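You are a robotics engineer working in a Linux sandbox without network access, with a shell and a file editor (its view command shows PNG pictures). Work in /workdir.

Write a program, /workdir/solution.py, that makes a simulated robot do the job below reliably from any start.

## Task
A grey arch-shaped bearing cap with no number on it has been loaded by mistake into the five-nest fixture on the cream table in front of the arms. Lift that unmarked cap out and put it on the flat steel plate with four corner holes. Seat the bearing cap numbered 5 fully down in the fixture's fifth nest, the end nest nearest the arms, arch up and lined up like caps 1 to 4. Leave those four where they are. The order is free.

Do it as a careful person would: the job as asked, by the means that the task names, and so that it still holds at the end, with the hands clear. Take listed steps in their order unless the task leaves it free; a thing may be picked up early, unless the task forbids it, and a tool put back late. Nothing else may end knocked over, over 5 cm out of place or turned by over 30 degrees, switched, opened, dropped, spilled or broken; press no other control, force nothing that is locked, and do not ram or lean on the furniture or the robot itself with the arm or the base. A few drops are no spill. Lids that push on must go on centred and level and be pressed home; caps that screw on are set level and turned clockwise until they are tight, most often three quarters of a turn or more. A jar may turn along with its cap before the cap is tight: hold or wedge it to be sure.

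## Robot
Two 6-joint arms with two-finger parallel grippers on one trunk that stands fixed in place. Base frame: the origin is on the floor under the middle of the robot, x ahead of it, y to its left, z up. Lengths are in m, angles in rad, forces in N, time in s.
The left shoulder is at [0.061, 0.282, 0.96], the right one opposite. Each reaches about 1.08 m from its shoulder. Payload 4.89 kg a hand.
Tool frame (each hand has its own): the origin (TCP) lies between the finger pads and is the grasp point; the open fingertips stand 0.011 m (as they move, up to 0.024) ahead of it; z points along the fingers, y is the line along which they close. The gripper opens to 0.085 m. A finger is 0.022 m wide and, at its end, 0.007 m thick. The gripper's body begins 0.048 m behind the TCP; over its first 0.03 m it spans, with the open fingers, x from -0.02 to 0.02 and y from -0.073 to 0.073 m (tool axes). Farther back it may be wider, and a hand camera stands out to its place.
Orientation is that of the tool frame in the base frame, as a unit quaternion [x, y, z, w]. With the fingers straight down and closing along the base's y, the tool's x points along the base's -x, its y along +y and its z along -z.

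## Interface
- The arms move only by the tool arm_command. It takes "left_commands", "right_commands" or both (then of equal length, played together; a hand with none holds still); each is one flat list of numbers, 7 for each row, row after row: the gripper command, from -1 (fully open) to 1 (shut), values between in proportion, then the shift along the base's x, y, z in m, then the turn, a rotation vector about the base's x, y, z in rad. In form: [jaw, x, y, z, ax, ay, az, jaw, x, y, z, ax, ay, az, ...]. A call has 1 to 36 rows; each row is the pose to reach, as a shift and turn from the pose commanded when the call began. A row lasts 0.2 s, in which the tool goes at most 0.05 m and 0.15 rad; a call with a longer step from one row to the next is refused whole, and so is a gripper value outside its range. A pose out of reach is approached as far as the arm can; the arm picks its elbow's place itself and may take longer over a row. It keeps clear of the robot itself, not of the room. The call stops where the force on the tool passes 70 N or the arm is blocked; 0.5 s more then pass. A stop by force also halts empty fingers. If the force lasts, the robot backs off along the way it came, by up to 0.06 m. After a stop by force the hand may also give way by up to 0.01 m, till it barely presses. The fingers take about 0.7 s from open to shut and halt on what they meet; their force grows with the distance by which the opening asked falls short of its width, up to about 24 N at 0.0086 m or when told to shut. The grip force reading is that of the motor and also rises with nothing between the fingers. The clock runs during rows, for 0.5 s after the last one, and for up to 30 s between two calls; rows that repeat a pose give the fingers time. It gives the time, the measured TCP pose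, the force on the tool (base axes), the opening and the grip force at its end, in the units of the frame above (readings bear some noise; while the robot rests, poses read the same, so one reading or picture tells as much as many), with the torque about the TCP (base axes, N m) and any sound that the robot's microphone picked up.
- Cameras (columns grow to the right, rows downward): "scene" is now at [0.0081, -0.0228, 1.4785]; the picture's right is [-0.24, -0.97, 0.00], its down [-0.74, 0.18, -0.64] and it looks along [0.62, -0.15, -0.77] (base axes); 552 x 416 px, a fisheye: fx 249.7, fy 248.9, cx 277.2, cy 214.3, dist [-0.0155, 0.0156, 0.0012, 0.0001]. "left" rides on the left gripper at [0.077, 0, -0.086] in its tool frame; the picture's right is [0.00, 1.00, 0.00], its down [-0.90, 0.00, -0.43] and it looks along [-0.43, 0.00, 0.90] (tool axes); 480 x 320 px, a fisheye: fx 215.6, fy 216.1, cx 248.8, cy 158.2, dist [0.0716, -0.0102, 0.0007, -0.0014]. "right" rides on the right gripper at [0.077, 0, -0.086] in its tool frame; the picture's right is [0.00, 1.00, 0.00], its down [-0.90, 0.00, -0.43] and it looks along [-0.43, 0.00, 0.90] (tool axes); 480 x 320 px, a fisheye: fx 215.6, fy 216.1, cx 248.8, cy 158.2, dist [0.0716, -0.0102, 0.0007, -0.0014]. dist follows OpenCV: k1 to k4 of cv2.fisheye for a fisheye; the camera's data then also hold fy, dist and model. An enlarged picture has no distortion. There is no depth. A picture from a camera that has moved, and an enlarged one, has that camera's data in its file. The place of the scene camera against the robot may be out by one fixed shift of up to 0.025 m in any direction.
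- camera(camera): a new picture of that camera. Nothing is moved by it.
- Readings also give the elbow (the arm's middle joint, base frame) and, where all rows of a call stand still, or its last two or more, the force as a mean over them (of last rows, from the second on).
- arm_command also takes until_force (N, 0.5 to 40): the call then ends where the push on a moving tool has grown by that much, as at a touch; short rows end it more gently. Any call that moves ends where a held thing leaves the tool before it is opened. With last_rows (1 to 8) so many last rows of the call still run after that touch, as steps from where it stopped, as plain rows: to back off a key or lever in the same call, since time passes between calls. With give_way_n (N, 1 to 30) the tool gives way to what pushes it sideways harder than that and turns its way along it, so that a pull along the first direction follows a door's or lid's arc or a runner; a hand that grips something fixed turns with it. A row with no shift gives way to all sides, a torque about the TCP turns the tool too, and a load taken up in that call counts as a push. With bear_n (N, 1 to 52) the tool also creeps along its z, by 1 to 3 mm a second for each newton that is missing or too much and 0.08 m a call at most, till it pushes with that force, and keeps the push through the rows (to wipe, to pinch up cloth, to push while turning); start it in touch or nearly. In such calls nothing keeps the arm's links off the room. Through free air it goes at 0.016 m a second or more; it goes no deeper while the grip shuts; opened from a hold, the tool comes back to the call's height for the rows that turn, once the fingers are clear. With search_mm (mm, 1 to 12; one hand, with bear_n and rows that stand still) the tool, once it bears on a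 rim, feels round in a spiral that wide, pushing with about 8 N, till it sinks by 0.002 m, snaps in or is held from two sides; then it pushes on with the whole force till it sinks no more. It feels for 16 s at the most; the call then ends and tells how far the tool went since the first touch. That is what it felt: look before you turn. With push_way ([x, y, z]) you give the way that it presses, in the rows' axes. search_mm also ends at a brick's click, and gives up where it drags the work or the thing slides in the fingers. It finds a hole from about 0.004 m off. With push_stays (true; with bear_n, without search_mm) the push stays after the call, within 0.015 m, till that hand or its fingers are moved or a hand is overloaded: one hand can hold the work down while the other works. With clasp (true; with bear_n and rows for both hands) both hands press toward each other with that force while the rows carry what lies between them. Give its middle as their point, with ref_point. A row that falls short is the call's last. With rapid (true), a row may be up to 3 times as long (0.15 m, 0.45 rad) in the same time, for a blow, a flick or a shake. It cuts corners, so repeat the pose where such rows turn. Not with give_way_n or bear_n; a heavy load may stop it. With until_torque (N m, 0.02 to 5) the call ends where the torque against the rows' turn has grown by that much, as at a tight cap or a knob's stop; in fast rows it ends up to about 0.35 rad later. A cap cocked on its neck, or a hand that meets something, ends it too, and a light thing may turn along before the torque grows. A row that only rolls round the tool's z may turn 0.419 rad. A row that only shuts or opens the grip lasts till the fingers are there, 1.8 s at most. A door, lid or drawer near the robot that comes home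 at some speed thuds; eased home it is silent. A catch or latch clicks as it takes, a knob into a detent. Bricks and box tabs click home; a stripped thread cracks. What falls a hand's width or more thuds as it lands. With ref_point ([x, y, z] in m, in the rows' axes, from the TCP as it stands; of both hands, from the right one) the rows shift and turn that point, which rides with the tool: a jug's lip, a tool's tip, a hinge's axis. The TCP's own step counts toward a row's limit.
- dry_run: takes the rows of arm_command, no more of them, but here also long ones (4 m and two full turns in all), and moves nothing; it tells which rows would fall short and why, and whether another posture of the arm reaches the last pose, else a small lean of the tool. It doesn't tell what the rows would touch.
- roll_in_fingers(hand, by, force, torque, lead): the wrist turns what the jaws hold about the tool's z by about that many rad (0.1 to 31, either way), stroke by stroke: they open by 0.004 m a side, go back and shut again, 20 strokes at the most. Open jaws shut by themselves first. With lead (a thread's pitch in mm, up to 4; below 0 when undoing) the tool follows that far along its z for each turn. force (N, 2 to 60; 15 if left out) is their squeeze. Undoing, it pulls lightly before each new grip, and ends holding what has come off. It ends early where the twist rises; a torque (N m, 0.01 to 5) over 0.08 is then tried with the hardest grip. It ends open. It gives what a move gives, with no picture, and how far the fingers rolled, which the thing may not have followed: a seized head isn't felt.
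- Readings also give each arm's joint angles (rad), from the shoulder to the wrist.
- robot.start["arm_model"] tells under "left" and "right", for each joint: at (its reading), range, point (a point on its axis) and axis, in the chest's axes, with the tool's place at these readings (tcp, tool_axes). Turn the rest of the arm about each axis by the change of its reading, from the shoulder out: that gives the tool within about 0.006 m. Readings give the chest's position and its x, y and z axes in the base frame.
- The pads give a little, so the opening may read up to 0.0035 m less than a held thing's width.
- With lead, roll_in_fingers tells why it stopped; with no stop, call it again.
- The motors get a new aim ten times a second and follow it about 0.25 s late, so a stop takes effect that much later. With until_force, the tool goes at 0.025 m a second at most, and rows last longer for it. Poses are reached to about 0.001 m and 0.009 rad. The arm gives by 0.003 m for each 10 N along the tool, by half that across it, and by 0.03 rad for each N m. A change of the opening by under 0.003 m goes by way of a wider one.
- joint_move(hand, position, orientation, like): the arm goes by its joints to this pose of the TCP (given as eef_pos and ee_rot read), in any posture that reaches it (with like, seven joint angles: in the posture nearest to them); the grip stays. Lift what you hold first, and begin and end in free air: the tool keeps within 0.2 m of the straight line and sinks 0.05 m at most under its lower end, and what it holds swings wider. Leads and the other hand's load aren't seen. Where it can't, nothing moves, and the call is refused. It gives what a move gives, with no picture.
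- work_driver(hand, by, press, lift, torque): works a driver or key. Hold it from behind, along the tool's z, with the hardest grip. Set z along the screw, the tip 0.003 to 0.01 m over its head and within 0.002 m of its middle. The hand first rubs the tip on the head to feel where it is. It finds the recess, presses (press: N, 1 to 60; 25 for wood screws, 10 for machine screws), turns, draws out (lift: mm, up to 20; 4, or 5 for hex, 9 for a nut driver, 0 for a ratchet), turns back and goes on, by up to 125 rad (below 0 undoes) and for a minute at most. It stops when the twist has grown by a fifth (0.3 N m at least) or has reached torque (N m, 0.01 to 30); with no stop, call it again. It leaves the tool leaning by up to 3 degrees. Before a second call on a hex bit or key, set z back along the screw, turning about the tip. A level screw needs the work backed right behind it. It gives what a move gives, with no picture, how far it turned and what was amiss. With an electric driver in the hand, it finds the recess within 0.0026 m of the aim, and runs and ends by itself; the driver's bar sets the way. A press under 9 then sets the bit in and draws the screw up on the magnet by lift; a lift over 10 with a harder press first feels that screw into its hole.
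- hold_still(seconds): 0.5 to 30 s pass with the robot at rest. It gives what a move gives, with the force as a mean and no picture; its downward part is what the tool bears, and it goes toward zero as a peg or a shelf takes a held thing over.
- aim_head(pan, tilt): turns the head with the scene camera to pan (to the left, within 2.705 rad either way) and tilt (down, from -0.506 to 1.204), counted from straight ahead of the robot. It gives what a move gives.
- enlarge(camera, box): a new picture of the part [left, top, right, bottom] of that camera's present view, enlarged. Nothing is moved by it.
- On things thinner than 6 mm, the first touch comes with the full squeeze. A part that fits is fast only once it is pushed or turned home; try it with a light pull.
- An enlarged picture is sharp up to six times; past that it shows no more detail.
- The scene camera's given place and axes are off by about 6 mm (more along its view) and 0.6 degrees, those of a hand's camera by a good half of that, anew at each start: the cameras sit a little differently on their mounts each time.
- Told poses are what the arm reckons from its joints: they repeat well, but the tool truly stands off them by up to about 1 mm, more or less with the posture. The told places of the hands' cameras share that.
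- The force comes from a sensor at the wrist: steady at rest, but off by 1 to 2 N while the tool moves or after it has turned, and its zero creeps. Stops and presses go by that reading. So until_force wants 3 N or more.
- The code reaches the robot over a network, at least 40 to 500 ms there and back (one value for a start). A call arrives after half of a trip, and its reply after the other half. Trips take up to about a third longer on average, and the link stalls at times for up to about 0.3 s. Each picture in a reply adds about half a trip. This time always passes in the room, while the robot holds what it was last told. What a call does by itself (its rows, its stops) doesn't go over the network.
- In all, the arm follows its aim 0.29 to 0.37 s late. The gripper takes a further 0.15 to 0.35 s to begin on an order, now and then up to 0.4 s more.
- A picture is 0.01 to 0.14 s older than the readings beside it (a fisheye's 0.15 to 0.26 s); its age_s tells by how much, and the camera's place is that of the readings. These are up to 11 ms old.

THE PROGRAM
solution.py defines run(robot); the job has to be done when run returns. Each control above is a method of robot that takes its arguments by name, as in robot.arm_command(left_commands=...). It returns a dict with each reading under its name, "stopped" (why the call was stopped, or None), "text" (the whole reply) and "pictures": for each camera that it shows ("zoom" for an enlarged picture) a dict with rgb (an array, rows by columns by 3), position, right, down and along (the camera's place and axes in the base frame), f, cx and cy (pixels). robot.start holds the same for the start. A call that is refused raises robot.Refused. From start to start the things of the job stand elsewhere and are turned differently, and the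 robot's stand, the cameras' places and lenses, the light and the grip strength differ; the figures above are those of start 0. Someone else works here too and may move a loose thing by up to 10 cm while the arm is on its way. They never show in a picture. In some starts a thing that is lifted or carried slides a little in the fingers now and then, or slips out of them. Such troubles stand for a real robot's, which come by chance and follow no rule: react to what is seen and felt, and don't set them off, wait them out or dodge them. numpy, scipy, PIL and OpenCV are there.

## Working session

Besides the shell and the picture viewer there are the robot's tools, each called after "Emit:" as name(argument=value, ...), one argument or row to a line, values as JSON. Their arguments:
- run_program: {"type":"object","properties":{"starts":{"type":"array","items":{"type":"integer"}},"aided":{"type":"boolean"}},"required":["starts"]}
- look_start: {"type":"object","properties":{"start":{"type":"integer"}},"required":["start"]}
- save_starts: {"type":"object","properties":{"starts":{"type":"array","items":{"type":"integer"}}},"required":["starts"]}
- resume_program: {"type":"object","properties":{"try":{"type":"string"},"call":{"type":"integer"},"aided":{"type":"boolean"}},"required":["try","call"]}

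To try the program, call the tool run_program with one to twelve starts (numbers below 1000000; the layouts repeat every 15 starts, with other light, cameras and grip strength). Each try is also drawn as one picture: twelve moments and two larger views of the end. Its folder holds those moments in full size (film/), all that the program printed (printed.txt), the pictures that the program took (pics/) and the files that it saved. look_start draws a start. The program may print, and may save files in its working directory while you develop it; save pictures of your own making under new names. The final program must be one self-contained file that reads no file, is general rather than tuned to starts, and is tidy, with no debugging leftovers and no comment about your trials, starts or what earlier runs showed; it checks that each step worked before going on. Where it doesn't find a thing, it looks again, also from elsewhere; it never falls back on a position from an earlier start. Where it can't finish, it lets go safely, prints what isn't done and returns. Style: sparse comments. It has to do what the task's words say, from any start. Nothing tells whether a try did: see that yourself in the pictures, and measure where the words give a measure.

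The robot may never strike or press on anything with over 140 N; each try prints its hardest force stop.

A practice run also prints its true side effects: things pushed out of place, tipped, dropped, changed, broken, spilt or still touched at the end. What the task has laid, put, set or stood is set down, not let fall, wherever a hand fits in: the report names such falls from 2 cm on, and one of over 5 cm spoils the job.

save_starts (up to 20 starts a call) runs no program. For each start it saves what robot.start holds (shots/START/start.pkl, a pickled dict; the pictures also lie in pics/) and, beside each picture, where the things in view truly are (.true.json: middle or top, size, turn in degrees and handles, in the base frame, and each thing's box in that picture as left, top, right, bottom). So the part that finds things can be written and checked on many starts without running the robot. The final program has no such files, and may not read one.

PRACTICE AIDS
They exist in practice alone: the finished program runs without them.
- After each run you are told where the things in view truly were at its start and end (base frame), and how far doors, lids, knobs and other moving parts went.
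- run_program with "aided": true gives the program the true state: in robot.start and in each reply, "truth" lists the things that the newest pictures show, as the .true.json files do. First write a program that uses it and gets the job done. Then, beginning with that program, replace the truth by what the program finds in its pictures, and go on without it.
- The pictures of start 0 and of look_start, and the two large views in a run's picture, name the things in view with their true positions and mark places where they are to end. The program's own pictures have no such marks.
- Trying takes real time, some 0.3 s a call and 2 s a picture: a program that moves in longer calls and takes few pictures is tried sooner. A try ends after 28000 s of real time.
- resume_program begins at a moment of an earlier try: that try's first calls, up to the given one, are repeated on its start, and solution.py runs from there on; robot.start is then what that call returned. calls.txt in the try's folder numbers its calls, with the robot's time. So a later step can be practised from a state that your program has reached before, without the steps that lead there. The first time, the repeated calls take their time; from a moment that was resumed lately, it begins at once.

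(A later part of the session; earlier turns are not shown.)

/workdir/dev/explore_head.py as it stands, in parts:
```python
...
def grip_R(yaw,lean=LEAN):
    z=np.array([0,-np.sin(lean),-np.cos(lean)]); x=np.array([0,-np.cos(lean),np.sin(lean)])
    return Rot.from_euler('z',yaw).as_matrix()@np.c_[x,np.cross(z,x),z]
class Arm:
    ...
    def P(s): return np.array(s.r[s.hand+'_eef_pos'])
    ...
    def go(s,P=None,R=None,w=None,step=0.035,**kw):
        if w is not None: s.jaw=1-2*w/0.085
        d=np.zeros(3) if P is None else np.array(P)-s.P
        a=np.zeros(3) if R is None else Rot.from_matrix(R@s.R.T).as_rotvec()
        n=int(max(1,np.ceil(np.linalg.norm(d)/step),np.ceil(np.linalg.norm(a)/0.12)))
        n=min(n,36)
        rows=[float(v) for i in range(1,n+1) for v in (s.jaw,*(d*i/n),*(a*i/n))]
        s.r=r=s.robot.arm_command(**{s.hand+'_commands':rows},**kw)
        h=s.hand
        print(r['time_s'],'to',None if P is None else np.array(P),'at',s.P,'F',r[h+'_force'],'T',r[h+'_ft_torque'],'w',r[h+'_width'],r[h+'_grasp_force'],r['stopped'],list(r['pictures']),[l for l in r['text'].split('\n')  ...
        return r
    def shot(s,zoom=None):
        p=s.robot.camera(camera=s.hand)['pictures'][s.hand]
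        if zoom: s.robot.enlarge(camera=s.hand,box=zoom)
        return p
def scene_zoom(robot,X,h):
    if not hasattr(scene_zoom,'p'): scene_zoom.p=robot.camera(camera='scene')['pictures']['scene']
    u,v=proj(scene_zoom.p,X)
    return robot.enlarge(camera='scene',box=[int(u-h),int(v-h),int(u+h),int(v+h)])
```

View /workdir/dev/t.png

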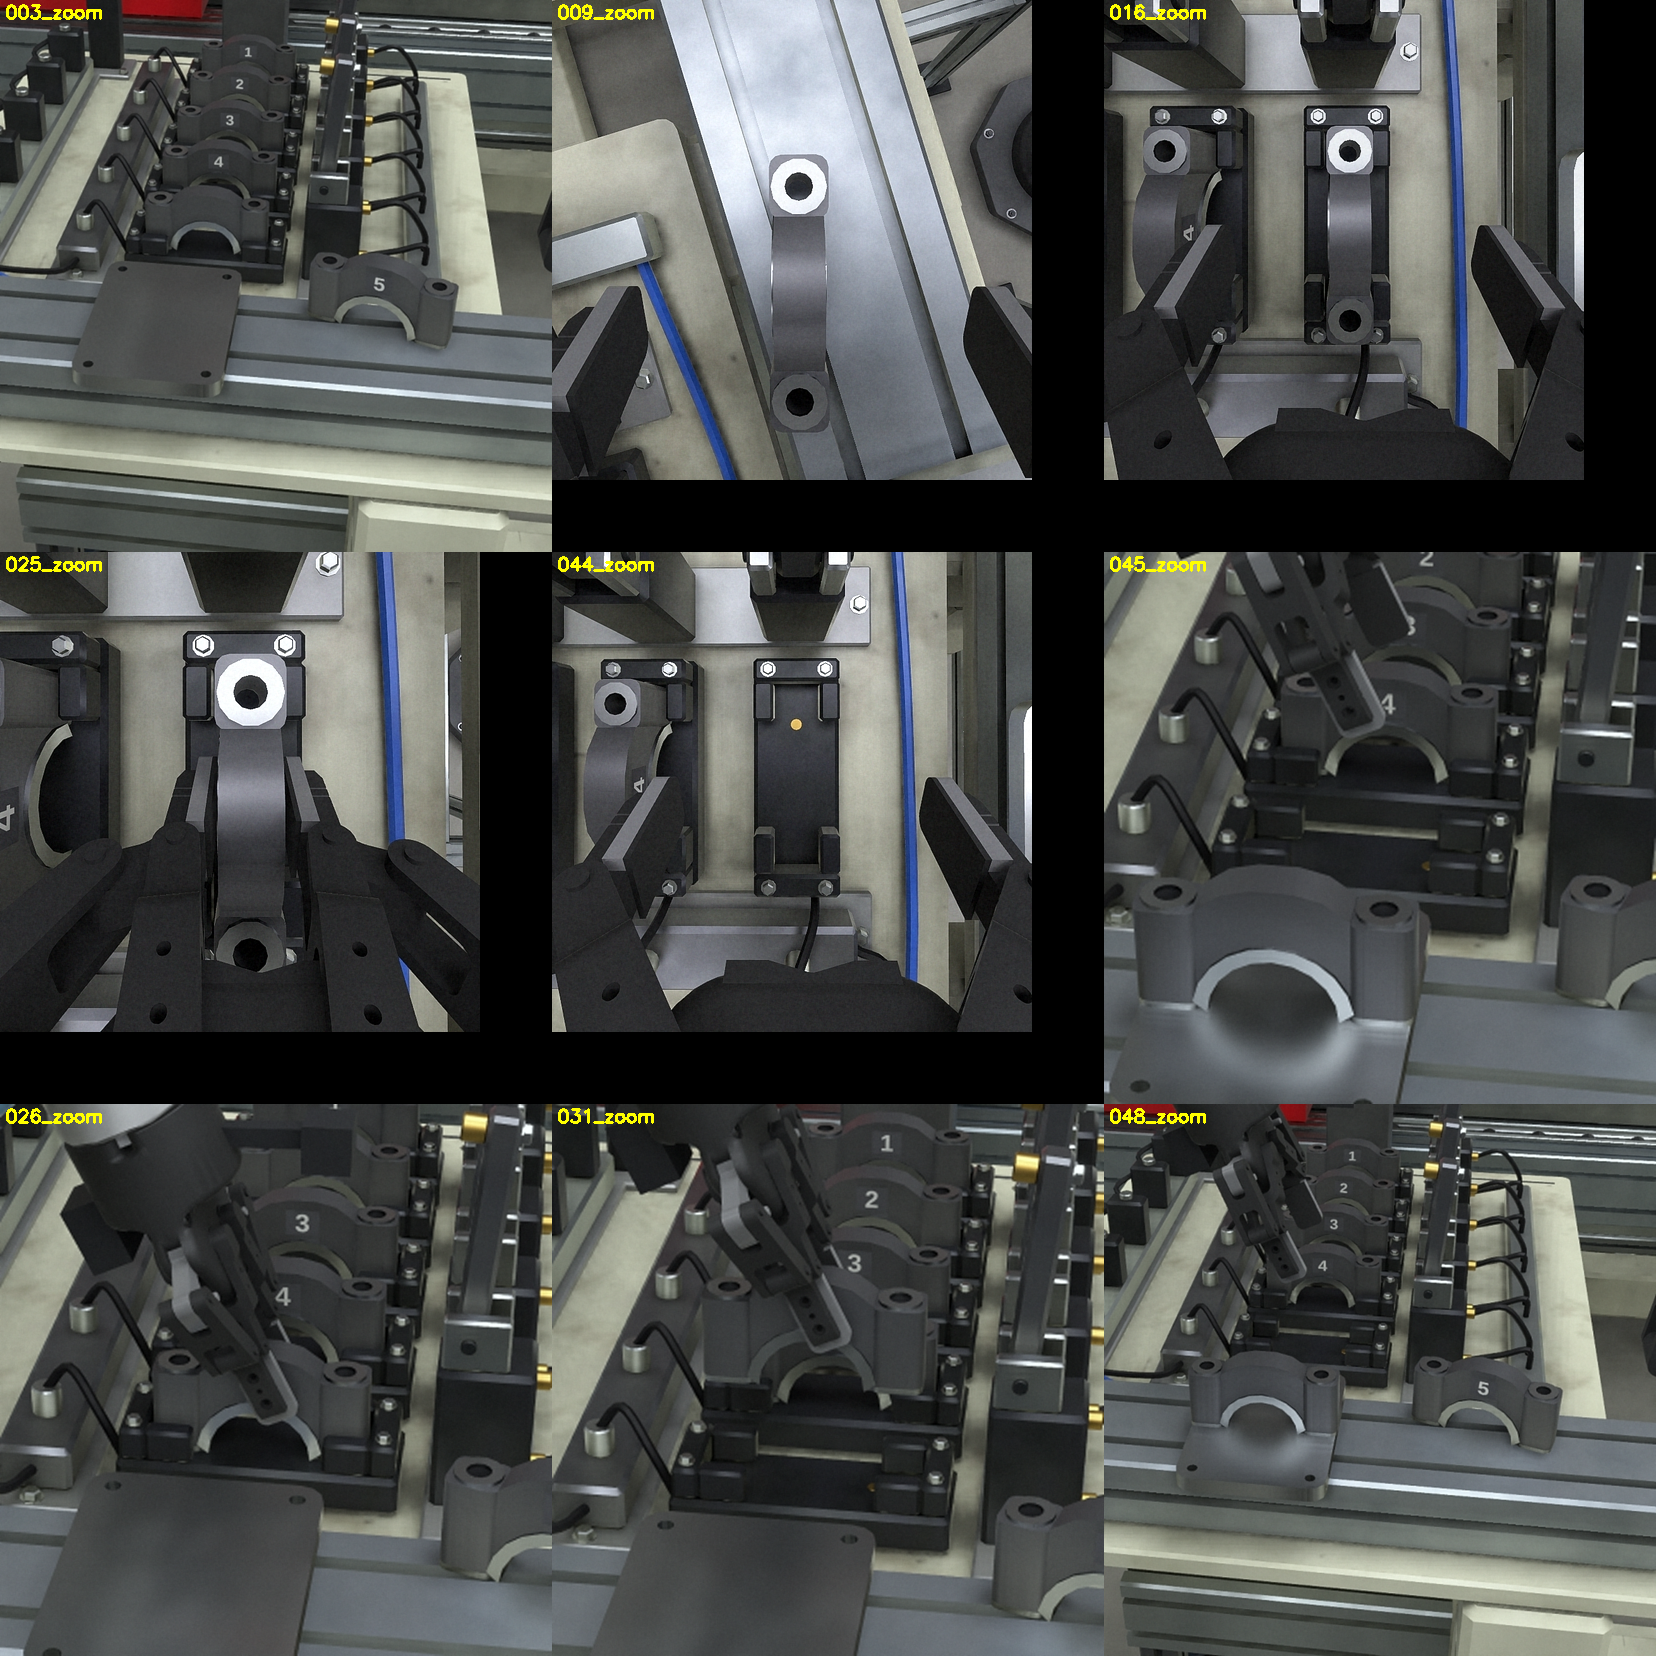

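```bash
cd /workdir; sed -i "s/('left_','right_','chest','head','time')/('left_','right_','chest','head','time','left joints','right joints')/" dev/explore_head.py; cat dev/explore_head.py > solution.py; cat >> solution.py <<'EOF'
import json, builtins
LOG=[]
def print(*a): LOG.append(' '.join(str(x) for x in a))
class Rec:
    def __init__(s,robot): s.robot=robot; s.start=robot.start; s.n=0; s.log=[]; s.T={}; s.note(robot.start)
    def note(s,r):
        for t in r.get('truth',[]):
            if t['name']=='bearing cap' and t['centre'][0]>.95: continue
            s.T[t['name']]=t
    def __getattr__(s,name):
        def f(**kw):
            r=getattr(s.robot,name)(**kw); s.n+=1; s.note(r)
            s.log.append(dict(n=s.n,call=name,**{k:v for k,v in r.items() if k not in('pictures','text')}))
            return r
        return f
def run(robot):
    robot=Rec(robot)
    try: job(robot)
    finally:
        json.dump(robot.log,open('log.json','w')); open('out.txt','w').write('\n'.join(LOG))
def job(robot):
    T=robot.T; Z=[140,90,360,310]
    nest=np.array(T['fifth gantry nest']['top'])-[.0005,0,0]; plate=np.array(T['steel end plate']['centre'])+[0,0,.006]
    b=Arm(robot,'right'); b.go([.36,-.3,1.25])
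    a=Arm(robot,'left'); a.go([.42,.33,1.22],grip_R(0))
    robot.aim_head(pan=0.1,tilt=0.6)
    scene_zoom.p=robot.camera(camera='scene')['pictures']['scene']
    scene_zoom(robot,[.8,.08,1.],75)
    a.go([.76,nest[1]-.02,1.2],grip_R(0)); a.shot([130,30,370,270])
    for name,goal in (('unmarked bearing cap',plate),('bearing cap',nest)):
        for attempt in range(3):
            for i in range(3):
                c=np.array(T[name]['centre']); yaw=np.radians((T[name]['yaw']+90)%180-90)
                a.go([min(c[0],.86),c[1],1.11],grip_R(yaw),w=.06)
                if c[0]>.86: a.go([c[0],c[1],1.06],grip_R(yaw))
                a.shot(Z)
                if np.linalg.norm(c-T[name]['centre'])<.003: break
                builtins.print('moved',c,T[name])
            if T[name]['tilt']>10: builtins.print('tipped',T[name]); return
            a.go(c+[0,0,.021],grip_R(yaw),until_force=8)
            a.go(w=0)
            a.go([c[0],c[1],1.065],grip_R(yaw),step=.01); robot.enlarge(camera='left',box=[140,100,360,320])
            if name=='bearing cap' and a.r['left_width']>.015:
                a.go([.8,c[1],1.065],grip_R(0),step=.02)
                a.go([.8,nest[1],1.065],grip_R(0),step=.02)
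            if a.r['left_width']>.015:
                a.go([goal[0],goal[1],1.065],grip_R(0),step=.02)
            if a.r['left_width']>.015 and name=='bearing cap':
                a.go(goal+[0,0,.08],grip_R(0),step=.02)
            a.shot([140,100,360,320])
            off=np.array(T[name]['centre'])-a.P
            if a.r['left_width']<.015:
                builtins.print('lost',a.P,T[name]); a.go([min(a.P[0],.85),a.P[1],1.12],w=.085); a.shot(); scene_zoom(robot,[.8,.08,1.],60); continue
            if np.linalg.norm(off+[0,0,.021])>.0025 or T[name]['tilt']>1: builtins.print('slid',off,T[name])
            a.go(goal+[0,0,.029]-off+[0,0,.012 if name!='bearing cap' else .028],grip_R(0))
            a.go(goal+[0,0,.026]-off,grip_R(0),step=.003,until_force=9)
            a.go(w=.05)
            a.go(goal+[0,0,.115],grip_R(0)); a.shot(Z)
            break
        if name!='bearing cap':
            a.go([.82,nest[1],1.11],grip_R(0)); a.go(nest+[0,0,.1],grip_R(0)); a.shot(Z); a.go([.82,nest[1],1.11],grip_R(0))
    a.go([.8,nest[1],1.15],grip_R(0)); a.go([.45,.33,1.22],grip_R(0))
    scene_zoom(robot,[.8,.08,1.],75)
EOF
```

```text
(no output)
```

Emit:
run_program(
  starts=[0,1,2,3,4,5,6,7,8,9,10,11],
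  aided=true,
)

```text
start 0: the program ran to its end; ended at 59 s after 52 calls; force stops 0; side effects: none; picture: runs/005_start0/film.png
truly, at the start (base frame, m): unmarked bearing cap middle [0.887, 0.17, 0.981], turned 180.0 degrees; steel end plate middle [0.7, 0.18, 0.996], turned 180.0 degrees; bearing cap middle [0.732, 0.029, 1.019], turned -28.0 degrees; fifth gantry nest top [0.888, 0.17, 0.952], turned 180.0 degrees
truly, at the end (base frame, m): unmarked bearing cap middle [0.701, 0.18, 1.031], turned -180.0 degrees; steel end plate middle [0.7, 0.18, 0.996], turned 180.0 degrees; bearing cap middle [0.887, 0.17, 0.981], turned 0.0 degrees; fifth gantry nest top [0.888, 0.17, 0.952], turned 180.0 degrees
truly, parts that move: fifth air clamp turns from 0 (shut) to 95 (open) degrees: 95 at the start, 95 to 95 on the way, 95 at the end; fourth air clamp turns from 0 (shut) to 95 (open) degrees: 95 at the start, 95 to 95 on the way, 95 at the end; third air clamp turns from 0 (shut) to 95 (open) degrees: 95 at the start, 95 to 95 on the way, 95 at the end; second air clamp turns from 0 (shut) to 95 (open) degrees: 95 at the start, 95 to 95 on the way, 95 at the end; first air clamp turns from 0 (shut) to 95 (open) degrees: 95 at the start, 95 to 95 on the way, 95 at the end

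start 1: the program ran to its end; ended at 72 s after 52 calls; force stops 0; side effects: none; picture: runs/005_start1/film.png
truly, at the start (base frame, m): unmarked bearing cap middle [0.887, 0.17, 0.981], turned 180.0 degrees; steel end plate middle [0.7, 0.18, 0.996], turned 180.0 degrees; bearing cap middle [0.732, 0.042, 1.019], turned 2.0 degrees; fifth gantry nest top [0.888, 0.17, 0.952], turned 180.0 degrees
truly, at the end (base frame, m): unmarked bearing cap middle [0.7, 0.181, 1.031], turned 180.0 degrees; steel end plate middle [0.7, 0.18, 0.996], turned 180.0 degrees; bearing cap middle [0.888, 0.17, 0.981], turned 0.0 degrees; fifth gantry nest top [0.888, 0.17, 0.952], turned 180.0 degrees
truly, parts that move: fifth air clamp turns from 0 (shut) to 95 (open) degrees: 95 at the start, 95 to 95 on the way, 95 at the end; fourth air clamp turns from 0 (shut) to 95 (open) degrees: 95 at the start, 95 to 95 on the way, 95 at the end; third air clamp turns from 0 (shut) to 95 (open) degrees: 95 at the start, 95 to 95 on the way, 95 at the end; second air clamp turns from 0 (shut) to 95 (open) degrees: 95 at the start, 95 to 95 on the way, 95 at the end; first air clamp turns from 0 (shut) to 95 (open) degrees: 95 at the start, 95 to 95 on the way, 95 at the end
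slid [ 0.0002  0.0006 -0.0278] {'name': 'unmarked bearing cap', 'centre': [0.7, 0.18, 1.038], 'size': [0.024, 0.112, 0.058], 'yaw': -180.0, 'tilt': 5, 'foot_top_z': [1.004, 1.071]}

start 2: the program ran to its end; ended at 67 s after 52 calls; force stops 0; side effects: none; picture: runs/005_start2/film.png
truly, at the start (base frame, m): unmarked bearing cap middle [0.887, 0.17, 0.981], turned 180.0 degrees; steel end plate middle [0.7, 0.18, 0.996], turned 180.0 degrees; bearing cap middle [0.731, 0.012, 1.019], turned 162.0 degrees; fifth gantry nest top [0.888, 0.17, 0.952], turned 180.0 degrees
truly, at the end (base frame, m): unmarked bearing cap middle [0.7, 0.18, 1.031], turned 180.0 degrees; steel end plate middle [0.7, 0.18, 0.996], turned 180.0 degrees; bearing cap middle [0.887, 0.17, 0.981], turned -180.0 degrees; fifth gantry nest top [0.888, 0.17, 0.952], turned 180.0 degrees
truly, parts that move: fifth air clamp turns from 0 (shut) to 95 (open) degrees: 95 at the start, 95 to 95 on the way, 95 at the end; fourth air clamp turns from 0 (shut) to 95 (open) degrees: 95 at the start, 95 to 95 on the way, 95 at the end; third air clamp turns from 0 (shut) to 95 (open) degrees: 95 at the start, 95 to 95 on the way, 95 at the end; second air clamp turns from 0 (shut) to 95 (open) degrees: 95 at the start, 95 to 95 on the way, 95 at the end; first air clamp turns from 0 (shut) to 95 (open) degrees: 95 at the start, 95 to 95 on the way, 95 at the end

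start 3: the program ran to its end; ended at 68 s after 52 calls; force stops 0; side effects: none; picture: runs/005_start3/film.png
truly, at the start (base frame, m): unmarked bearing cap middle [0.887, 0.17, 0.981], turned -180.0 degrees; steel end plate middle [0.7, 0.18, 0.996], turned -180.0 degrees; bearing cap middle [0.73, 0.043, 1.019], turned 17.0 degrees; fifth gantry nest top [0.888, 0.17, 0.952], turned -180.0 degrees
truly, at the end (base frame, m): unmarked bearing cap middle [0.7, 0.179, 1.031], turned 180.0 degrees; steel end plate middle [0.7, 0.18, 0.996], turned 180.0 degrees; bearing cap middle [0.888, 0.17, 0.981], turned 0.0 degrees; fifth gantry nest top [0.888, 0.17, 0.952], turned -180.0 degrees
truly, parts that move: fifth air clamp turns from 0 (shut) to 95 (open) degrees: 95 at the start, 95 to 95 on the way, 95 at the end; fourth air clamp turns from 0 (shut) to 95 (open) degrees: 95 at the start, 95 to 95 on the way, 95 at the end; third air clamp turns from 0 (shut) to 95 (open) degrees: 95 at the start, 95 to 95 on the way, 95 at the end; second air clamp turns from 0 (shut) to 95 (open) degrees: 95 at the start, 95 to 95 on the way, 95 at the end; first air clamp turns from 0 (shut) to 95 (open) degrees: 95 at the start, 95 to 95 on the way, 95 at the end

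start 4: the program ran to its end; ended at 80 s after 66 calls; force stops 0; side effects: none; picture: runs/005_start4/film.png
truly, at the start (base frame, m): unmarked bearing cap middle [0.887, 0.17, 0.981], turned -180.0 degrees; steel end plate middle [0.7, 0.18, 0.996], turned -180.0 degrees; bearing cap middle [0.738, 0.04, 1.019], turned 161.0 degrees; fifth gantry nest top [0.888, 0.17, 0.952], turned -180.0 degrees
truly, at the end (base frame, m): unmarked bearing cap middle [0.7, 0.18, 1.031], turned 180.0 degrees; steel end plate middle [0.7, 0.18, 0.996], turned 180.0 degrees; bearing cap middle [0.889, 0.169, 0.981], turned -180.0 degrees; fifth gantry nest top [0.888, 0.17, 0.952], turned -180.0 degrees
truly, parts that move: fifth air clamp turns from 0 (shut) to 95 (open) degrees: 95 at the start, 95 to 95 on the way, 95 at the end; fourth air clamp turns from 0 (shut) to 95 (open) degrees: 95 at the start, 95 to 95 on the way, 95 at the end; third air clamp turns from 0 (shut) to 95 (open) degrees: 95 at the start, 95 to 95 on the way, 95 at the end; second air clamp turns from 0 (shut) to 95 (open) degrees: 95 at the start, 95 to 95 on the way, 95 at the end; first air clamp turns from 0 (shut) to 95 (open) degrees: 95 at the start, 95 to 95 on the way, 95 at the end
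slid [ 0.0006  0.0001 -0.0244] {'name': 'unmarked bearing cap', 'centre': [0.7, 0.181, 1.041], 'size': [0.024, 0.112, 0.058], 'yaw': -180.0, 'tilt': 1, 'foot_top_z': [1.011, 1.072]}
lost [0.8002 0.0409 1.066 ] {'name': 'bearing cap', 'centre': [0.784, 0.061, 0.959], 'size': [0.024, 0.112, 0.058], 'yaw': 169.0, 'tilt': 0, 'foot_top_z': [0.93, 0.988]}
slid [-0.0005 -0.0007 -0.0538] {'name': 'bearing cap', 'centre': [0.887, 0.17, 0.981], 'size': [0.024, 0.112, 0.058], 'yaw': -180.0, 'tilt': 0, 'foot_top_z': [0.952, 1.01]}

start 5: the program ran to its end; ended at 132 s after 92 calls; force stops 0; side effects: unmarked bearing cap was let fall 5 cm into its place; picture: runs/005_start5/film.png
truly, at the start (base frame, m): unmarked bearing cap middle [0.887, 0.12, 0.981], turned 180.0 degrees; steel end plate middle [0.7, 0.13, 0.996], turned 180.0 degrees; bearing cap middle [0.731, -0.036, 1.019], turned 163.0 degrees; fifth gantry nest top [0.888, 0.12, 0.952], turned 180.0 degrees
truly, at the end (base frame, m): unmarked bearing cap middle [0.776, 0.115, 0.959], turned 180.0 degrees; steel end plate middle [0.681, 0.13, 0.996], turned 180.0 degrees; bearing cap middle [0.776, -0.068, 0.959], turned 180.0 degrees; fifth gantry nest top [0.888, 0.12, 0.952], turned 180.0 degrees
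truly, parts that move: fifth air clamp turns from 0 (shut) to 95 (open) degrees: 95 at the start, 95 to 95 on the way, 95 at the end; fourth air clamp turns from 0 (shut) to 95 (open) degrees: 95 at the start, 95 to 95 on the way, 95 at the end; third air clamp turns from 0 (shut) to 95 (open) degrees: 95 at the start, 95 to 95 on the way, 95 at the end; second air clamp turns from 0 (shut) to 95 (open) degrees: 95 at the start, 95 to 95 on the way, 95 at the end; first air clamp turns from 0 (shut) to 95 (open) degrees: 95 at the start, 95 to 95 on the way, 95 at the end
lost [0.7307 0.129  1.0666] {'name': 'unmarked bearing cap', 'centre': [0.776, 0.115, 0.959], 'size': [0.024, 0.112, 0.058], 'yaw': 180.0, 'tilt': 8, 'foot_top_z': [0.928, 0.989]}
lost [0.776  0.115  1.0646] {'name': 'unmarked bearing cap', 'centre': [0.776, 0.115, 0.959], 'size': [0.024, 0.112, 0.058], 'yaw': 180.0, 'tilt': 8, 'foot_top_z': [0.928, 0.989]}
lost [0.7761 0.1155 1.0653] {'name': 'unmarked bearing cap', 'centre': [0.776, 0.115, 0.959], 'size': [0.024, 0.112, 0.058], 'yaw': 180.0, 'tilt': 8, 'foot_top_z': [0.928, 0.989]}
lost [ 0.8004 -0.0358  1.0661] {'name': 'bearing cap', 'centre': [0.776, -0.068, 0.959], 'size': [0.024, 0.112, 0.058], 'yaw': 180.0, 'tilt': 9, 'foot_top_z': [0.928, 0.989]}
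lost [ 0.7746 -0.0695  1.0616] {'name': 'bearing cap', 'centre': [0.776, -0.068, 0.959], 'size': [0.024, 0.112, 0.058], 'yaw': 180.0, 'tilt': 9, 'foot_top_z': [0.928, 0.989]}
lost [ 0.7753 -0.0684  1.0612] {'name': 'bearing cap', 'centre': [0.776, -0.068, 0.959], 'size': [0.024, 0.112, 0.058], 'yaw': 180.0, 'tilt': 9, 'foot_top_z': [0.928, 0.989]}

start 6: the program ran to its end; ended at 91 s after 52 calls; force stops 0; side effects: none; picture: runs/005_start6/film.png
truly, at the start (base frame, m): unmarked bearing cap middle [0.887, 0.17, 0.981], turned 180.0 degrees; steel end plate middle [0.7, 0.18, 0.996], turned 180.0 degrees; bearing cap middle [0.75, 0.01, 1.019], turned 180.0 degrees; fifth gantry nest top [0.888, 0.17, 0.952], turned 180.0 degrees
truly, at the end (base frame, m): unmarked bearing cap middle [0.699, 0.18, 1.031], turned 180.0 degrees; steel end plate middle [0.7, 0.18, 0.996], turned 180.0 degrees; bearing cap middle [0.888, 0.17, 0.981], turned 180.0 degrees; fifth gantry nest top [0.888, 0.17, 0.952], turned 180.0 degrees
truly, parts that move: fifth air clamp turns from 0 (shut) to 95 (open) degrees: 95 at the start, 95 to 95 on the way, 95 at the end; fourth air clamp turns from 0 (shut) to 95 (open) degrees: 95 at the start, 95 to 95 on the way, 95 at the end; third air clamp turns from 0 (shut) to 95 (open) degrees: 95 at the start, 95 to 95 on the way, 95 at the end; second air clamp turns from 0 (shut) to 95 (open) degrees: 95 at the start, 95 to 95 on the way, 95 at the end; first air clamp turns from 0 (shut) to 95 (open) degrees: 95 at the start, 95 to 95 on the way, 95 at the end
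slid [-0.0005 -0.0001 -0.0253] {'name': 'bearing cap', 'centre': [0.887, 0.169, 1.007], 'size': [0.024, 0.112, 0.058], 'yaw': 180.0, 'tilt': 1, 'foot_top_z': [0.977, 1.037]}

start 7: the program ran to its end; ended at 60 s after 60 calls; force stops 0; side effects: none; picture: runs/005_start7/film.png
truly, at the start (base frame, m): unmarked bearing cap middle [0.887, 0.12, 0.981], turned 180.0 degrees; steel end plate middle [0.7, 0.13, 0.996], turned 180.0 degrees; bearing cap middle [0.75, -0.04, 1.019], turned 180.0 degrees; fifth gantry nest top [0.888, 0.12, 0.952], turned 180.0 degrees
truly, at the end (base frame, m): unmarked bearing cap middle [0.7, 0.13, 1.031], turned -180.0 degrees; steel end plate middle [0.7, 0.13, 0.996], turned 180.0 degrees; bearing cap middle [0.791, -0.037, 0.956], turned 164.0 degrees; fifth gantry nest top [0.888, 0.12, 0.952], turned 180.0 degrees; fifth air clamp middle [0.888, 0.01, 1.086], turned to 95.0 degrees (shut 0.0, open 95.0); fourth air clamp middle [0.981, 0.01, 1.086], turned to 95.0 degrees (shut 0.0, open 95.0); bearing cap middle [0.981, 0.12, 0.981], turned 180.0 degrees; third air clamp middle [1.074, 0.01, 1.086], turned to 95.0 degrees (shut 0.0, open 95.0); bearing cap middle [1.074, 0.12, 0.981], turned 180.0 degrees; second air clamp middle [1.167, 0.01, 1.086], turned to 95.0 degrees (shut 0.0, open 95.0); bearing cap middle [1.167, 0.12, 0.981], turned 180.0 degrees
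truly, parts that move: fifth air clamp turns from 0 (shut) to 95 (open) degrees: 95 at the start, 95 to 95 on the way, 95 at the end; fourth air clamp turns from 0 (shut) to 95 (open) degrees: 95 at the start, 95 to 95 on the way, 95 at the end; third air clamp turns from 0 (shut) to 95 (open) degrees: 95 at the start, 95 to 95 on the way, 95 at the end; second air clamp turns from 0 (shut) to 95 (open) degrees: 95 at the start, 95 to 95 on the way, 95 at the end; first air clamp turns from 0 (shut) to 95 (open) degrees: 95 at the start, 95 to 95 on the way, 95 at the end
lost [0.8876 0.1202 1.0644] {'name': 'unmarked bearing cap', 'centre': [0.887, 0.119, 0.981], 'size': [0.024, 0.112, 0.058], 'yaw': 180.0, 'tilt': 0, 'foot_top_z': [0.952, 1.01]}
lost [ 0.8    -0.0243  1.0659] {'name': 'bearing cap', 'centre': [0.791, -0.037, 0.956], 'size': [0.024, 0.112, 0.058], 'yaw': 164.0, 'tilt': 64, 'foot_top_z': [0.925, 0.987]}
tipped {'name': 'bearing cap', 'centre': [0.791, -0.037, 0.956], 'size': [0.024, 0.112, 0.058], 'yaw': 164.0, 'tilt': 64, 'foot_top_z': [0.925, 0.987]}

start 8: the program ran to its end; ended at 69 s after 52 calls; force stops 0; side effects: none; picture: runs/005_start8/film.png
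truly, at the start (base frame, m): unmarked bearing cap middle [0.887, 0.17, 0.981], turned 180.0 degrees; steel end plate middle [0.7, 0.18, 0.996], turned 180.0 degrees; bearing cap middle [0.75, 0.01, 1.019], turned 180.0 degrees; fifth gantry nest top [0.888, 0.17, 0.952], turned 180.0 degrees
truly, at the end (base frame, m): unmarked bearing cap middle [0.701, 0.181, 1.031], turned 180.0 degrees; steel end plate middle [0.7, 0.18, 0.996], turned 180.0 degrees; bearing cap middle [0.888, 0.17, 0.981], turned -180.0 degrees; fifth gantry nest top [0.888, 0.17, 0.952], turned 180.0 degrees
truly, parts that move: fifth air clamp turns from 0 (shut) to 95 (open) degrees: 95 at the start, 95 to 95 on the way, 95 at the end; fourth air clamp turns from 0 (shut) to 95 (open) degrees: 95 at the start, 95 to 95 on the way, 95 at the end; third air clamp turns from 0 (shut) to 95 (open) degrees: 95 at the start, 95 to 95 on the way, 95 at the end; second air clamp turns from 0 (shut) to 95 (open) degrees: 95 at the start, 95 to 95 on the way, 95 at the end; first air clamp turns from 0 (shut) to 95 (open) degrees: 95 at the start, 95 to 95 on the way, 95 at the end

start 9: the program ran to its end; ended at 63 s after 52 calls; force stops 0; side effects: none; picture: runs/005_start9/film.png
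truly, at the start (base frame, m): unmarked bearing cap middle [0.887, 0.12, 0.981], turned 180.0 degrees; steel end plate middle [0.7, 0.13, 0.996], turned 180.0 degrees; bearing cap middle [0.75, -0.04, 1.019], turned 180.0 degrees; fifth gantry nest top [0.888, 0.12, 0.952], turned 180.0 degrees
truly, at the end (base frame, m): unmarked bearing cap middle [0.7, 0.13, 1.031], turned -180.0 degrees; steel end plate middle [0.7, 0.13, 0.996], turned 180.0 degrees; bearing cap middle [0.887, 0.119, 0.981], turned 180.0 degrees; fifth gantry nest top [0.888, 0.12, 0.952], turned 180.0 degrees
truly, parts that move: fifth air clamp turns from 0 (shut) to 95 (open) degrees: 95 at the start, 95 to 95 on the way, 95 at the end; fourth air clamp turns from 0 (shut) to 95 (open) degrees: 95 at the start, 95 to 95 on the way, 95 at the end; third air clamp turns from 0 (shut) to 95 (open) degrees: 95 at the start, 95 to 95 on the way, 95 at the end; second air clamp turns from 0 (shut) to 95 (open) degrees: 95 at the start, 95 to 95 on the way, 95 at the end; first air clamp turns from 0 (shut) to 95 (open) degrees: 95 at the start, 95 to 95 on the way, 95 at the end

start 10: the program ran to its end; ended at 64 s after 52 calls; force stops 0; side effects: none; picture: runs/005_start10/film.png
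truly, at the start (base frame, m): unmarked bearing cap middle [0.887, 0.17, 0.981], turned 180.0 degrees; steel end plate middle [0.7, 0.18, 0.996], turned 180.0 degrees; bearing cap middle [0.75, 0.01, 1.019], turned 180.0 degrees; fifth gantry nest top [0.888, 0.17, 0.952], turned 180.0 degrees
truly, at the end (base frame, m): unmarked bearing cap middle [0.699, 0.18, 1.031], turned 180.0 degrees; steel end plate middle [0.7, 0.18, 0.996], turned 180.0 degrees; bearing cap middle [0.888, 0.17, 0.981], turned -180.0 degrees; fifth gantry nest top [0.888, 0.17, 0.952], turned 180.0 degrees
truly, parts that move: fifth air clamp turns from 0 (shut) to 95 (open) degrees: 95 at the start, 95 to 95 on the way, 95 at the end; fourth air clamp turns from 0 (shut) to 95 (open) degrees: 95 at the start, 95 to 95 on the way, 95 at the end; third air clamp turns from 0 (shut) to 95 (open) degrees: 95 at the start, 95 to 95 on the way, 95 at the end; second air clamp turns from 0 (shut) to 95 (open) degrees: 95 at the start, 95 to 95 on the way, 95 at the end; first air clamp turns from 0 (shut) to 95 (open) degrees: 95 at the start, 95 to 95 on the way, 95 at the end

start 11: the program ran to its end; ended at 76 s after 52 calls; force stops 0; side effects: none; picture: runs/005_start11/film.png
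truly, at the start (base frame, m): unmarked bearing cap middle [0.887, 0.12, 0.981], turned 180.0 degrees; steel end plate middle [0.7, 0.13, 0.996], turned 180.0 degrees; bearing cap middle [0.75, -0.04, 1.019], turned 180.0 degrees; fifth gantry nest top [0.888, 0.12, 0.952], turned 180.0 degrees
truly, at the end (base frame, m): unmarked bearing cap middle [0.7, 0.13, 1.031], turned 180.0 degrees; steel end plate middle [0.7, 0.13, 0.996], turned 180.0 degrees; bearing cap middle [0.888, 0.121, 0.981], turned -180.0 degrees; fifth gantry nest top [0.888, 0.12, 0.952], turned 180.0 degrees
truly, parts that move: fifth air clamp turns from 0 (shut) to 95 (open) degrees: 95 at the start, 95 to 95 on the way, 95 at the end; fourth air clamp turns from 0 (shut) to 95 (open) degrees: 95 at the start, 95 to 95 on the way, 95 at the end; third air clamp turns from 0 (shut) to 95 (open) degrees: 95 at the start, 95 to 95 on the way, 95 at the end; second air clamp turns from 0 (shut) to 95 (open) degrees: 95 at the start, 95 to 95 on the way, 95 at the end; first air clamp turns from 0 (shut) to 95 (open) degrees: 95 at the start, 95 to 95 on the way, 95 at the end
```

```bash
cd /workdir; for s in 4 5 7; do echo == $s; cut -c1-175 runs/005_start$s/out.txt | sed 's/ None \[\] \[\]//' | sed -n '6,26p'; done; grep -h -o "\[\] \[.\+\]" runs/005_start*/out.txt | sort | uniq -c; grep -h -o "stopped.*" runs/005_start*/out.txt | sed 's/row [0-9]*/row N/' | sort | uniq -c; for s in 0 1 2 3 4 5 6 7 8 9 10 11; do sed -n 7p runs/005_start$s/out.txt | cut -c1-150; done
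```

```text
== 4
17.0 to [0.887 0.17  1.002] at [0.8872 0.17   1.0024] F [0.3, 0.3, -0.1] T [-0.03, 0.05, -0.02] w 0.0605 0.1
18.6 to None at [0.887  0.1699 1.0027] F [-0.9, -0.2, -0.1] T [-0.04, -0.07, 0.06] w 0.024 35.7
20.8 to [0.887 0.17  1.065] at [0.8877 0.1694 1.0641] F [-0.3, 0.0, -6.7] T [-0.02, -0.04, 0.0] w 0.024 35.7
23.7 to [0.7   0.18  1.065] at [0.6994 0.1809 1.0654] F [0.3, -0.4, -6.4] T [0.06, 0.04, -0.03] w 0.024 36.2
25.1 to [0.6994 0.1799 1.0674] at [0.6998 0.1798 1.0672] F [0.1, 0.0, -6.9] T [-0.03, 0.02, -0.04] w 0.024 35.9
26.9 to [0.6994 0.1799 1.0524] at [0.6994 0.179  1.0555] F [-1.2, -2.9, 2.3] T [0.39, -0.13, 0.09] w 0.024 35.5
28.9 to None at [0.6994 0.1793 1.0553] F [-0.3, 0.0, 0.7] T [0.04, -0.03, 0.06] w 0.0504 0.0
30.1 to [0.7   0.18  1.117] at [0.6991 0.1805 1.114 ] F [-0.1, -0.6, 0.4] T [0.09, 0.0, 0.01] w 0.0504 0.0
32.1 to [0.82 0.17 1.11] at [0.8204 0.1694 1.1098] F [-0.5, -0.4, 1.1] T [0.09, -0.09, 0.07] w 0.0504 0.1
33.5 to [0.8875 0.17   1.052 ] at [0.8869 0.1704 1.0527] F [-0.3, 0.2, 1.1] T [0.03, -0.04, 0.06] w 0.0504 0.1
35.4 to [0.82 0.17 1.11] at [0.8208 0.1697 1.1096] F [-0.7, -0.6, 0.3] T [0.09, -0.08, 0.04] w 0.0504 0.1
37.2 to [0.738 0.04  1.11 ] at [0.7379 0.0403 1.1105] F [-0.2, -0.8, 0.5] T [0.12, -0.04, -0.02] w 0.0605 0.1
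41.2 to [0.738 0.04  1.04 ] at [0.7377 0.0401 1.0399] F [-0.3, -0.1, 0.6] T [0.04, -0.08, 0.04] w 0.0605 0.1
43.0 to None at [0.7378 0.04   1.04  ] F [0.7, -0.4, 0.6] T [0.05, 0.02, -0.02] w 0.024 35.7
44.4 to [0.738 0.04  1.065] at [0.7384 0.0396 1.0644] F [0.0, 0.5, -7.4] T [-0.14, 0.0, 0.02] w 0.024 35.8
46.2 to [0.8   0.04  1.065] at [0.8003 0.0408 1.0663] F [-0.9, 0.8, -0.5] T [-0.13, -0.12, 0.1] w 0.0 25.9
47.0 to [0.8   0.17  1.065] at [0.8002 0.0409 1.066 ] F [-0.3, 0.5, -0.1] T [-0.07, -0.03, 0.05] w 0.0 28.8 stopped in row 2 (left hand): the held thing left the tool; the com
48.6 to [0.8002 0.0409 1.12  ] at [0.8002 0.0409 1.1188] F [-0.1, 0.7, 0.1] T [-0.08, -0.01, 0.02] w 0.0851 0.1
50.8 to [0.784 0.061 1.11 ] at [0.784  0.0607 1.111 ] F [0.0, 0.0, -0.1] T [0.0, -0.04, 0.01] w 0.0605 0.1
56.4 to [0.784 0.061 0.98 ] at [0.7838 0.0614 1.0116] F [1.1, 0.0, 1.8] T [0.02, 0.1, -0.01] w 0.0605 0.0 stopped in row 4 (left hand): the force on the tool changed by as muc
58.2 to None at [0.7844 0.0617 1.0132] F [0.1, 2.6, 4.8] T [-0.08, 0.09, 0.02] w 0.0235 35.9
== 5
21.1 to [0.887 0.12  1.002] at [0.8866 0.1199 1.0015] F [-0.2, 0.0, 0.3] T [0.04, -0.03, 0.04] w 0.0605 0.0
23.1 to None at [0.8868 0.1199 1.0018] F [1.3, -0.2, 0.9] T [0.06, 0.03, 0.01] w 0.0239 22.9
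25.7 to [0.887 0.12  1.065] at [0.8869 0.1201 1.0643] F [0.1, -0.2, -6.0] T [0.05, 0.02, 0.01] w 0.0239 22.9
29.3 to [0.7   0.13  1.065] at [0.7307 0.129  1.0666] F [1.2, 0.1, -0.8] T [-0.02, 0.08, -0.02] w 0.0 17.8 stopped in row 10 (left hand): the held thing left the tool; the com
31.9 to [0.7307 0.129  1.12  ] at [0.7303 0.1292 1.1218] F [0.1, -0.1, 0.0] T [0.03, 0.02, 0.01] w 0.0823 0.1
34.6 to [0.776 0.115 1.11 ] at [0.776  0.1147 1.1089] F [-0.2, -0.3, 0.4] T [0.04, -0.02, 0.03] w 0.06 0.0
40.6 to [0.776 0.115 0.98 ] at [0.7764 0.1144 1.0243] F [0.4, -0.1, 1.4] T [0.02, 0.01, 0.0] w 0.06 0.4 stopped in row 4 (left hand): the force on the tool changed by as much 
42.5 to None at [0.7766 0.1151 1.0238] F [0.3, -0.4, -0.1] T [0.07, 0.03, -0.01] w 0.0 18.8
44.5 to [0.776 0.115 1.065] at [0.776  0.115  1.0646] F [-0.1, -0.2, -0.5] T [0.02, -0.02, -0.01] w 0.0 18.5
48.5 to [0.776 0.115 1.12 ] at [0.7757 0.1147 1.1205] F [0.0, -0.1, -0.5] T [0.01, 0.01, -0.02] w 0.0849 0.1
51.7 to [0.776 0.115 1.11 ] at [0.7755 0.115  1.1102] F [-0.1, -0.2, 0.1] T [0.03, 0.0, 0.02] w 0.06 0.0
57.8 to [0.776 0.115 0.98 ] at [0.7764 0.1145 1.0242] F [0.1, 0.0, 1.5] T [-0.01, 0.05, 0.0] w 0.06 0.3 stopped in row 3 (left hand): the force on the tool changed by as much 
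59.6 to None at [0.7767 0.1151 1.0238] F [0.2, 0.3, 0.3] T [-0.03, 0.01, 0.0] w 0.0 18.8
61.6 to [0.776 0.115 1.065] at [0.7761 0.1155 1.0653] F [0.1, 0.3, -0.2] T [-0.07, 0.0, -0.04] w 0.0 18.5
64.8 to [0.7761 0.1155 1.12  ] at [0.7759 0.1149 1.1195] F [0.0, 0.2, -0.3] T [-0.04, -0.02, -0.02] w 0.0851 0.1
67.5 to [0.82 0.12 1.11] at [0.8192 0.12   1.1107] F [-0.3, 0.1, -0.1] T [-0.03, -0.05, -0.01] w 0.0851 0.1
69.2 to [0.8875 0.12   1.052 ] at [0.8877 0.1199 1.0521] F [-0.1, 0.1, 0.0] T [-0.03, -0.02, 0.0] w 0.0851 0.1
72.2 to [0.82 0.12 1.11] at [0.8206 0.1202 1.1097] F [-0.2, 0.8, -0.2] T [-0.1, -0.03, -0.02] w 0.0851 0.1
74.4 to [ 0.731 -0.036  1.11 ] at [ 0.7309 -0.0359  1.1103] F [0.5, 0.6, 0.3] T [-0.09, 0.06, 0.0] w 0.0605 0.0
79.6 to [ 0.731 -0.036  1.04 ] at [ 0.7308 -0.0357  1.0397] F [0.4, -0.2, 0.2] T [0.06, 0.05, -0.01] w 0.0605 0.1
81.7 to None at [ 0.7309 -0.0357  1.0399] F [1.2, -0.4, 0.8] T [0.06, 0.08, -0.03] w 0.0239 23.4
== 7
17.2 to [0.887 0.12  1.002] at [0.8873 0.1196 1.0015] F [-1.3, -0.2, 0.4] T [0.03, -0.14, 0.09] w 0.0603 0.0
18.8 to None at [0.8872 0.1193 1.0014] F [-1.2, -0.7, 0.2] T [0.1, -0.1, 0.07] w 0.0239 41.0
21.4 to [0.887 0.12  1.065] at [0.8876 0.1202 1.0644] F [-0.5, -0.1, -0.2] T [-0.01, -0.04, 0.02] w 0.0 32.9 stopped in row 7 (left hand): the held thing left the tool; the co
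22.7 to [0.85   0.1202 1.12  ] at [0.8499 0.1204 1.1195] F [-0.2, -0.4, -0.4] T [0.02, -0.01, 0.01] w 0.0751 0.1
24.3 to [0.86  0.119 1.11 ] at [0.8598 0.1186 1.1108] F [0.2, -0.4, -0.2] T [0.03, 0.05, 0.0] w 0.0601 0.0
25.3 to [0.887 0.119 1.06 ] at [0.887  0.1188 1.06  ] F [-0.8, -0.4, -0.1] T [0.01, -0.07, 0.06] w 0.0601 0.1
28.4 to [0.887 0.119 1.002] at [0.887  0.1193 1.0021] F [0.1, -0.3, 0.2] T [0.07, 0.0, 0.01] w 0.0601 0.0
29.9 to None at [0.887  0.1193 1.002 ] F [-0.1, -0.1, 0.8] T [0.19, 0.02, 0.02] w 0.0239 40.5
31.9 to [0.887 0.119 1.065] at [0.8873 0.1191 1.0652] F [0.4, 0.3, -5.4] T [0.03, 0.04, -0.04] w 0.0239 40.5
34.6 to [0.7   0.13  1.065] at [0.7004 0.13   1.0643] F [0.5, 0.1, -6.4] T [0.0, 0.07, -0.04] w 0.0239 40.8
35.6 to [0.7004 0.13   1.0643] at [0.7006 0.1299 1.0644] F [0.7, 0.0, -6.3] T [-0.01, 0.08, -0.05] w 0.0239 41.3
37.4 to [0.7004 0.13   1.0493] at [0.6998 0.1298 1.0522] F [0.9, -2.0, 2.2] T [-0.14, 0.15, -0.05] w 0.0239 41.3
39.1 to None at [0.6998 0.1301 1.0522] F [0.6, -0.2, 0.3] T [0.07, 0.08, -0.03] w 0.0504 0.1
40.1 to [0.7   0.13  1.117] at [0.6999 0.1301 1.114 ] F [0.0, -0.7, -0.4] T [0.07, -0.01, -0.01] w 0.0504 0.0
42.5 to [0.82 0.12 1.11] at [0.8201 0.1198 1.1109] F [-0.4, 0.6, 0.1] T [-0.07, -0.05, 0.03] w 0.0504 0.1
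43.9 to [0.8875 0.12   1.052 ] at [0.887  0.1204 1.0511] F [-0.5, 0.0, -0.4] T [-0.03, -0.06, 0.04] w 0.0504 0.1
45.3 to [0.82 0.12 1.11] at [0.8203 0.1205 1.1102] F [0.0, -0.3, -0.2] T [0.04, 0.0, 0.0] w 0.0504 0.0
47.1 to [ 0.75 -0.04  1.11] at [ 0.7501 -0.0401  1.1104] F [-0.2, 0.6, -0.1] T [-0.07, -0.03, 0.02] w 0.0603 0.1
51.6 to [ 0.75 -0.04  1.04] at [ 0.7502 -0.0404  1.0399] F [0.5, -0.1, 0.0] T [0.0, 0.08, -0.05] w 0.0603 0.0
53.2 to None at [ 0.7503 -0.0406  1.0399] F [-0.2, -1.0, -0.1] T [0.19, -0.01, -0.02] w 0.0239 40.6
54.5 to [ 0.75  -0.04   1.065] at [ 0.7502 -0.0402  1.0644] F [-0.3, -0.5, -6.1] T [0.07, -0.07, -0.02] w 0.0239 40.0
      2 [] ["stopped in row 11 (left hand): the force on the tool changed by as much as was asked; the commanded pose now lies on the row's line, as far along as the tool got"]
      1 [] ["stopped in row 3 (left hand): the force on the tool changed by as much as was asked; the commanded pose now lies on the row's line, as far along as the tool got"]
      4 [] ["stopped in row 4 (left hand): the force on the tool changed by as much as was asked; the commanded pose now lies on the row's line, as far along as the tool got"]
      5 [] ["stopped in row 6 (left hand): the force on the tool changed by as much as was asked; the commanded pose now lies on the row's line, as far along as the tool got"]
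      1 [] ['stopped in row 1 (left hand): the held thing left the tool; the commanded pose is now the measured one']
      1 [] ['stopped in row 10 (left hand): the held thing left the tool; the commanded pose is now the measured one']
      1 [] ['stopped in row 2 (left hand): the held thing left the tool; the commanded pose is now the measured one']
      1 [] ['stopped in row 3 (left hand): the held thing left the tool; the commanded pose is now the measured one']
      1 [] ['stopped in row 7 (left hand): the held thing left the tool; the commanded pose is now the measured one']
      2 stopped in row N (left hand): the force on the tool changed by as much as was asked; the commanded pose now lies on the row's line, as far along as the tool got [] ["stopped in row 11 (left hand): the force on the tool changed by as much as was asked; the commanded pose now lies on the row's line, as far along as the tool got"]
      1 stopped in row N (left hand): the force on the tool changed by as much as was asked; the commanded pose now lies on the row's line, as far along as the tool got [] ["stopped in row 3 (left hand): the force on the tool changed by as much as was asked; the commanded pose now lies on the row's line, as far along as the tool got"]
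      4 stopped in row N (left hand): the force on the tool changed by as much as was asked; the commanded pose now lies on the row's line, as far along as the tool got [] ["stopped in row 4 (left hand): the force on the tool changed by as much as was asked; the commanded pose now lies on the row's line, as far along as the tool got"]
      5 stopped in row N (left hand): the force on the tool changed by as much as was asked; the commanded pose now lies on the row's line, as far along as the tool got [] ["stopped in row 6 (left hand): the force on the tool changed by as much as was asked; the commanded pose now lies on the row's line, as far along as the tool got"]
      1 stopped in row N (left hand): the held thing left the tool; the commanded pose is now the measured one [] ['stopped in row 1 (left hand): the held thing left the tool; the commanded pose is now the measured one']
      1 stopped in row N (left hand): the held thing left the tool; the commanded pose is now the measured one [] ['stopped in row 10 (left hand): the held thing left the tool; the commanded pose is now the measured one']
      1 stopped in row N (left hand): the held thing left the tool; the commanded pose is now the measured one [] ['stopped in row 2 (left hand): the held thing left the tool; the commanded pose is now the measured one']
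      1 stopped in row N (left hand): the held thing left the tool; the commanded pose is now the measured one [] ['stopped in row 3 (left hand): the held thing left the tool; the commanded pose is now the measured one']
      1 stopped in row N (left hand): the held thing left the tool; the commanded pose is now the measured one [] ['stopped in row 7 (left hand): the held thing left the tool; the commanded pose is now the measured one']
17.3 to None at [0.887  0.1703 1.0009] F [0.2, 0.6, 0.1] T [-0.04, 0.03, 0.02] w 0.0242 23.9 None [] []
22.7 to None at [0.8878 0.1692 1.0017] F [-2.2, 0.3, 0.8] T [-0.01, -0.01, 0.02] w 0.024 31.0 None [] []
18.9 to None at [0.8871 0.1702 1.001 ] F [0.6, -0.2, 0.3] T [0.05, -0.03, 0.06] w 0.024 23.8 None [] []
20.1 to None at [0.887  0.1704 1.0017] F [0.4, 0.3, 0.3] T [-0.07, -0.02, 0.0] w 0.0242 37.3 None [] []
18.6 to None at [0.887  0.1699 1.0027] F [-0.9, -0.2, -0.1] T [-0.04, -0.07, 0.06] w 0.024 35.7 None [] []
23.1 to None at [0.8868 0.1199 1.0018] F [1.3, -0.2, 0.9] T [0.06, 0.03, 0.01] w 0.0239 22.9 None [] []
25.9 to None at [0.8875 0.17   1.0016] F [-0.1, -0.3, 0.2] T [0.04, 0.04, 0.03] w 0.024 23.6 None [] []
18.8 to None at [0.8872 0.1193 1.0014] F [-1.2, -0.7, 0.2] T [0.1, -0.1, 0.07] w 0.0239 41.0 None [] []
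20.2 to None at [0.887  0.1699 1.0019] F [0.7, 0.5, 0.0] T [-0.05, 0.06, -0.06] w 0.0241 35.8 None [] []
19.6 to None at [0.8868 0.1199 1.0021] F [1.1, 0.3, -0.1] T [-0.02, 0.09, 0.0] w 0.0241 26.0 None [] []
19.0 to None at [0.8868 0.1699 1.0019] F [0.8, 0.4, 0.7] T [-0.02, 0.05, 0.01] w 0.0241 23.4 None [] []
21.8 to None at [0.8868 0.1199 1.002 ] F [0.8, 0.2, 0.0] T [-0.07, -0.01, 0.01] w 0.0241 22.9 None [] []
```

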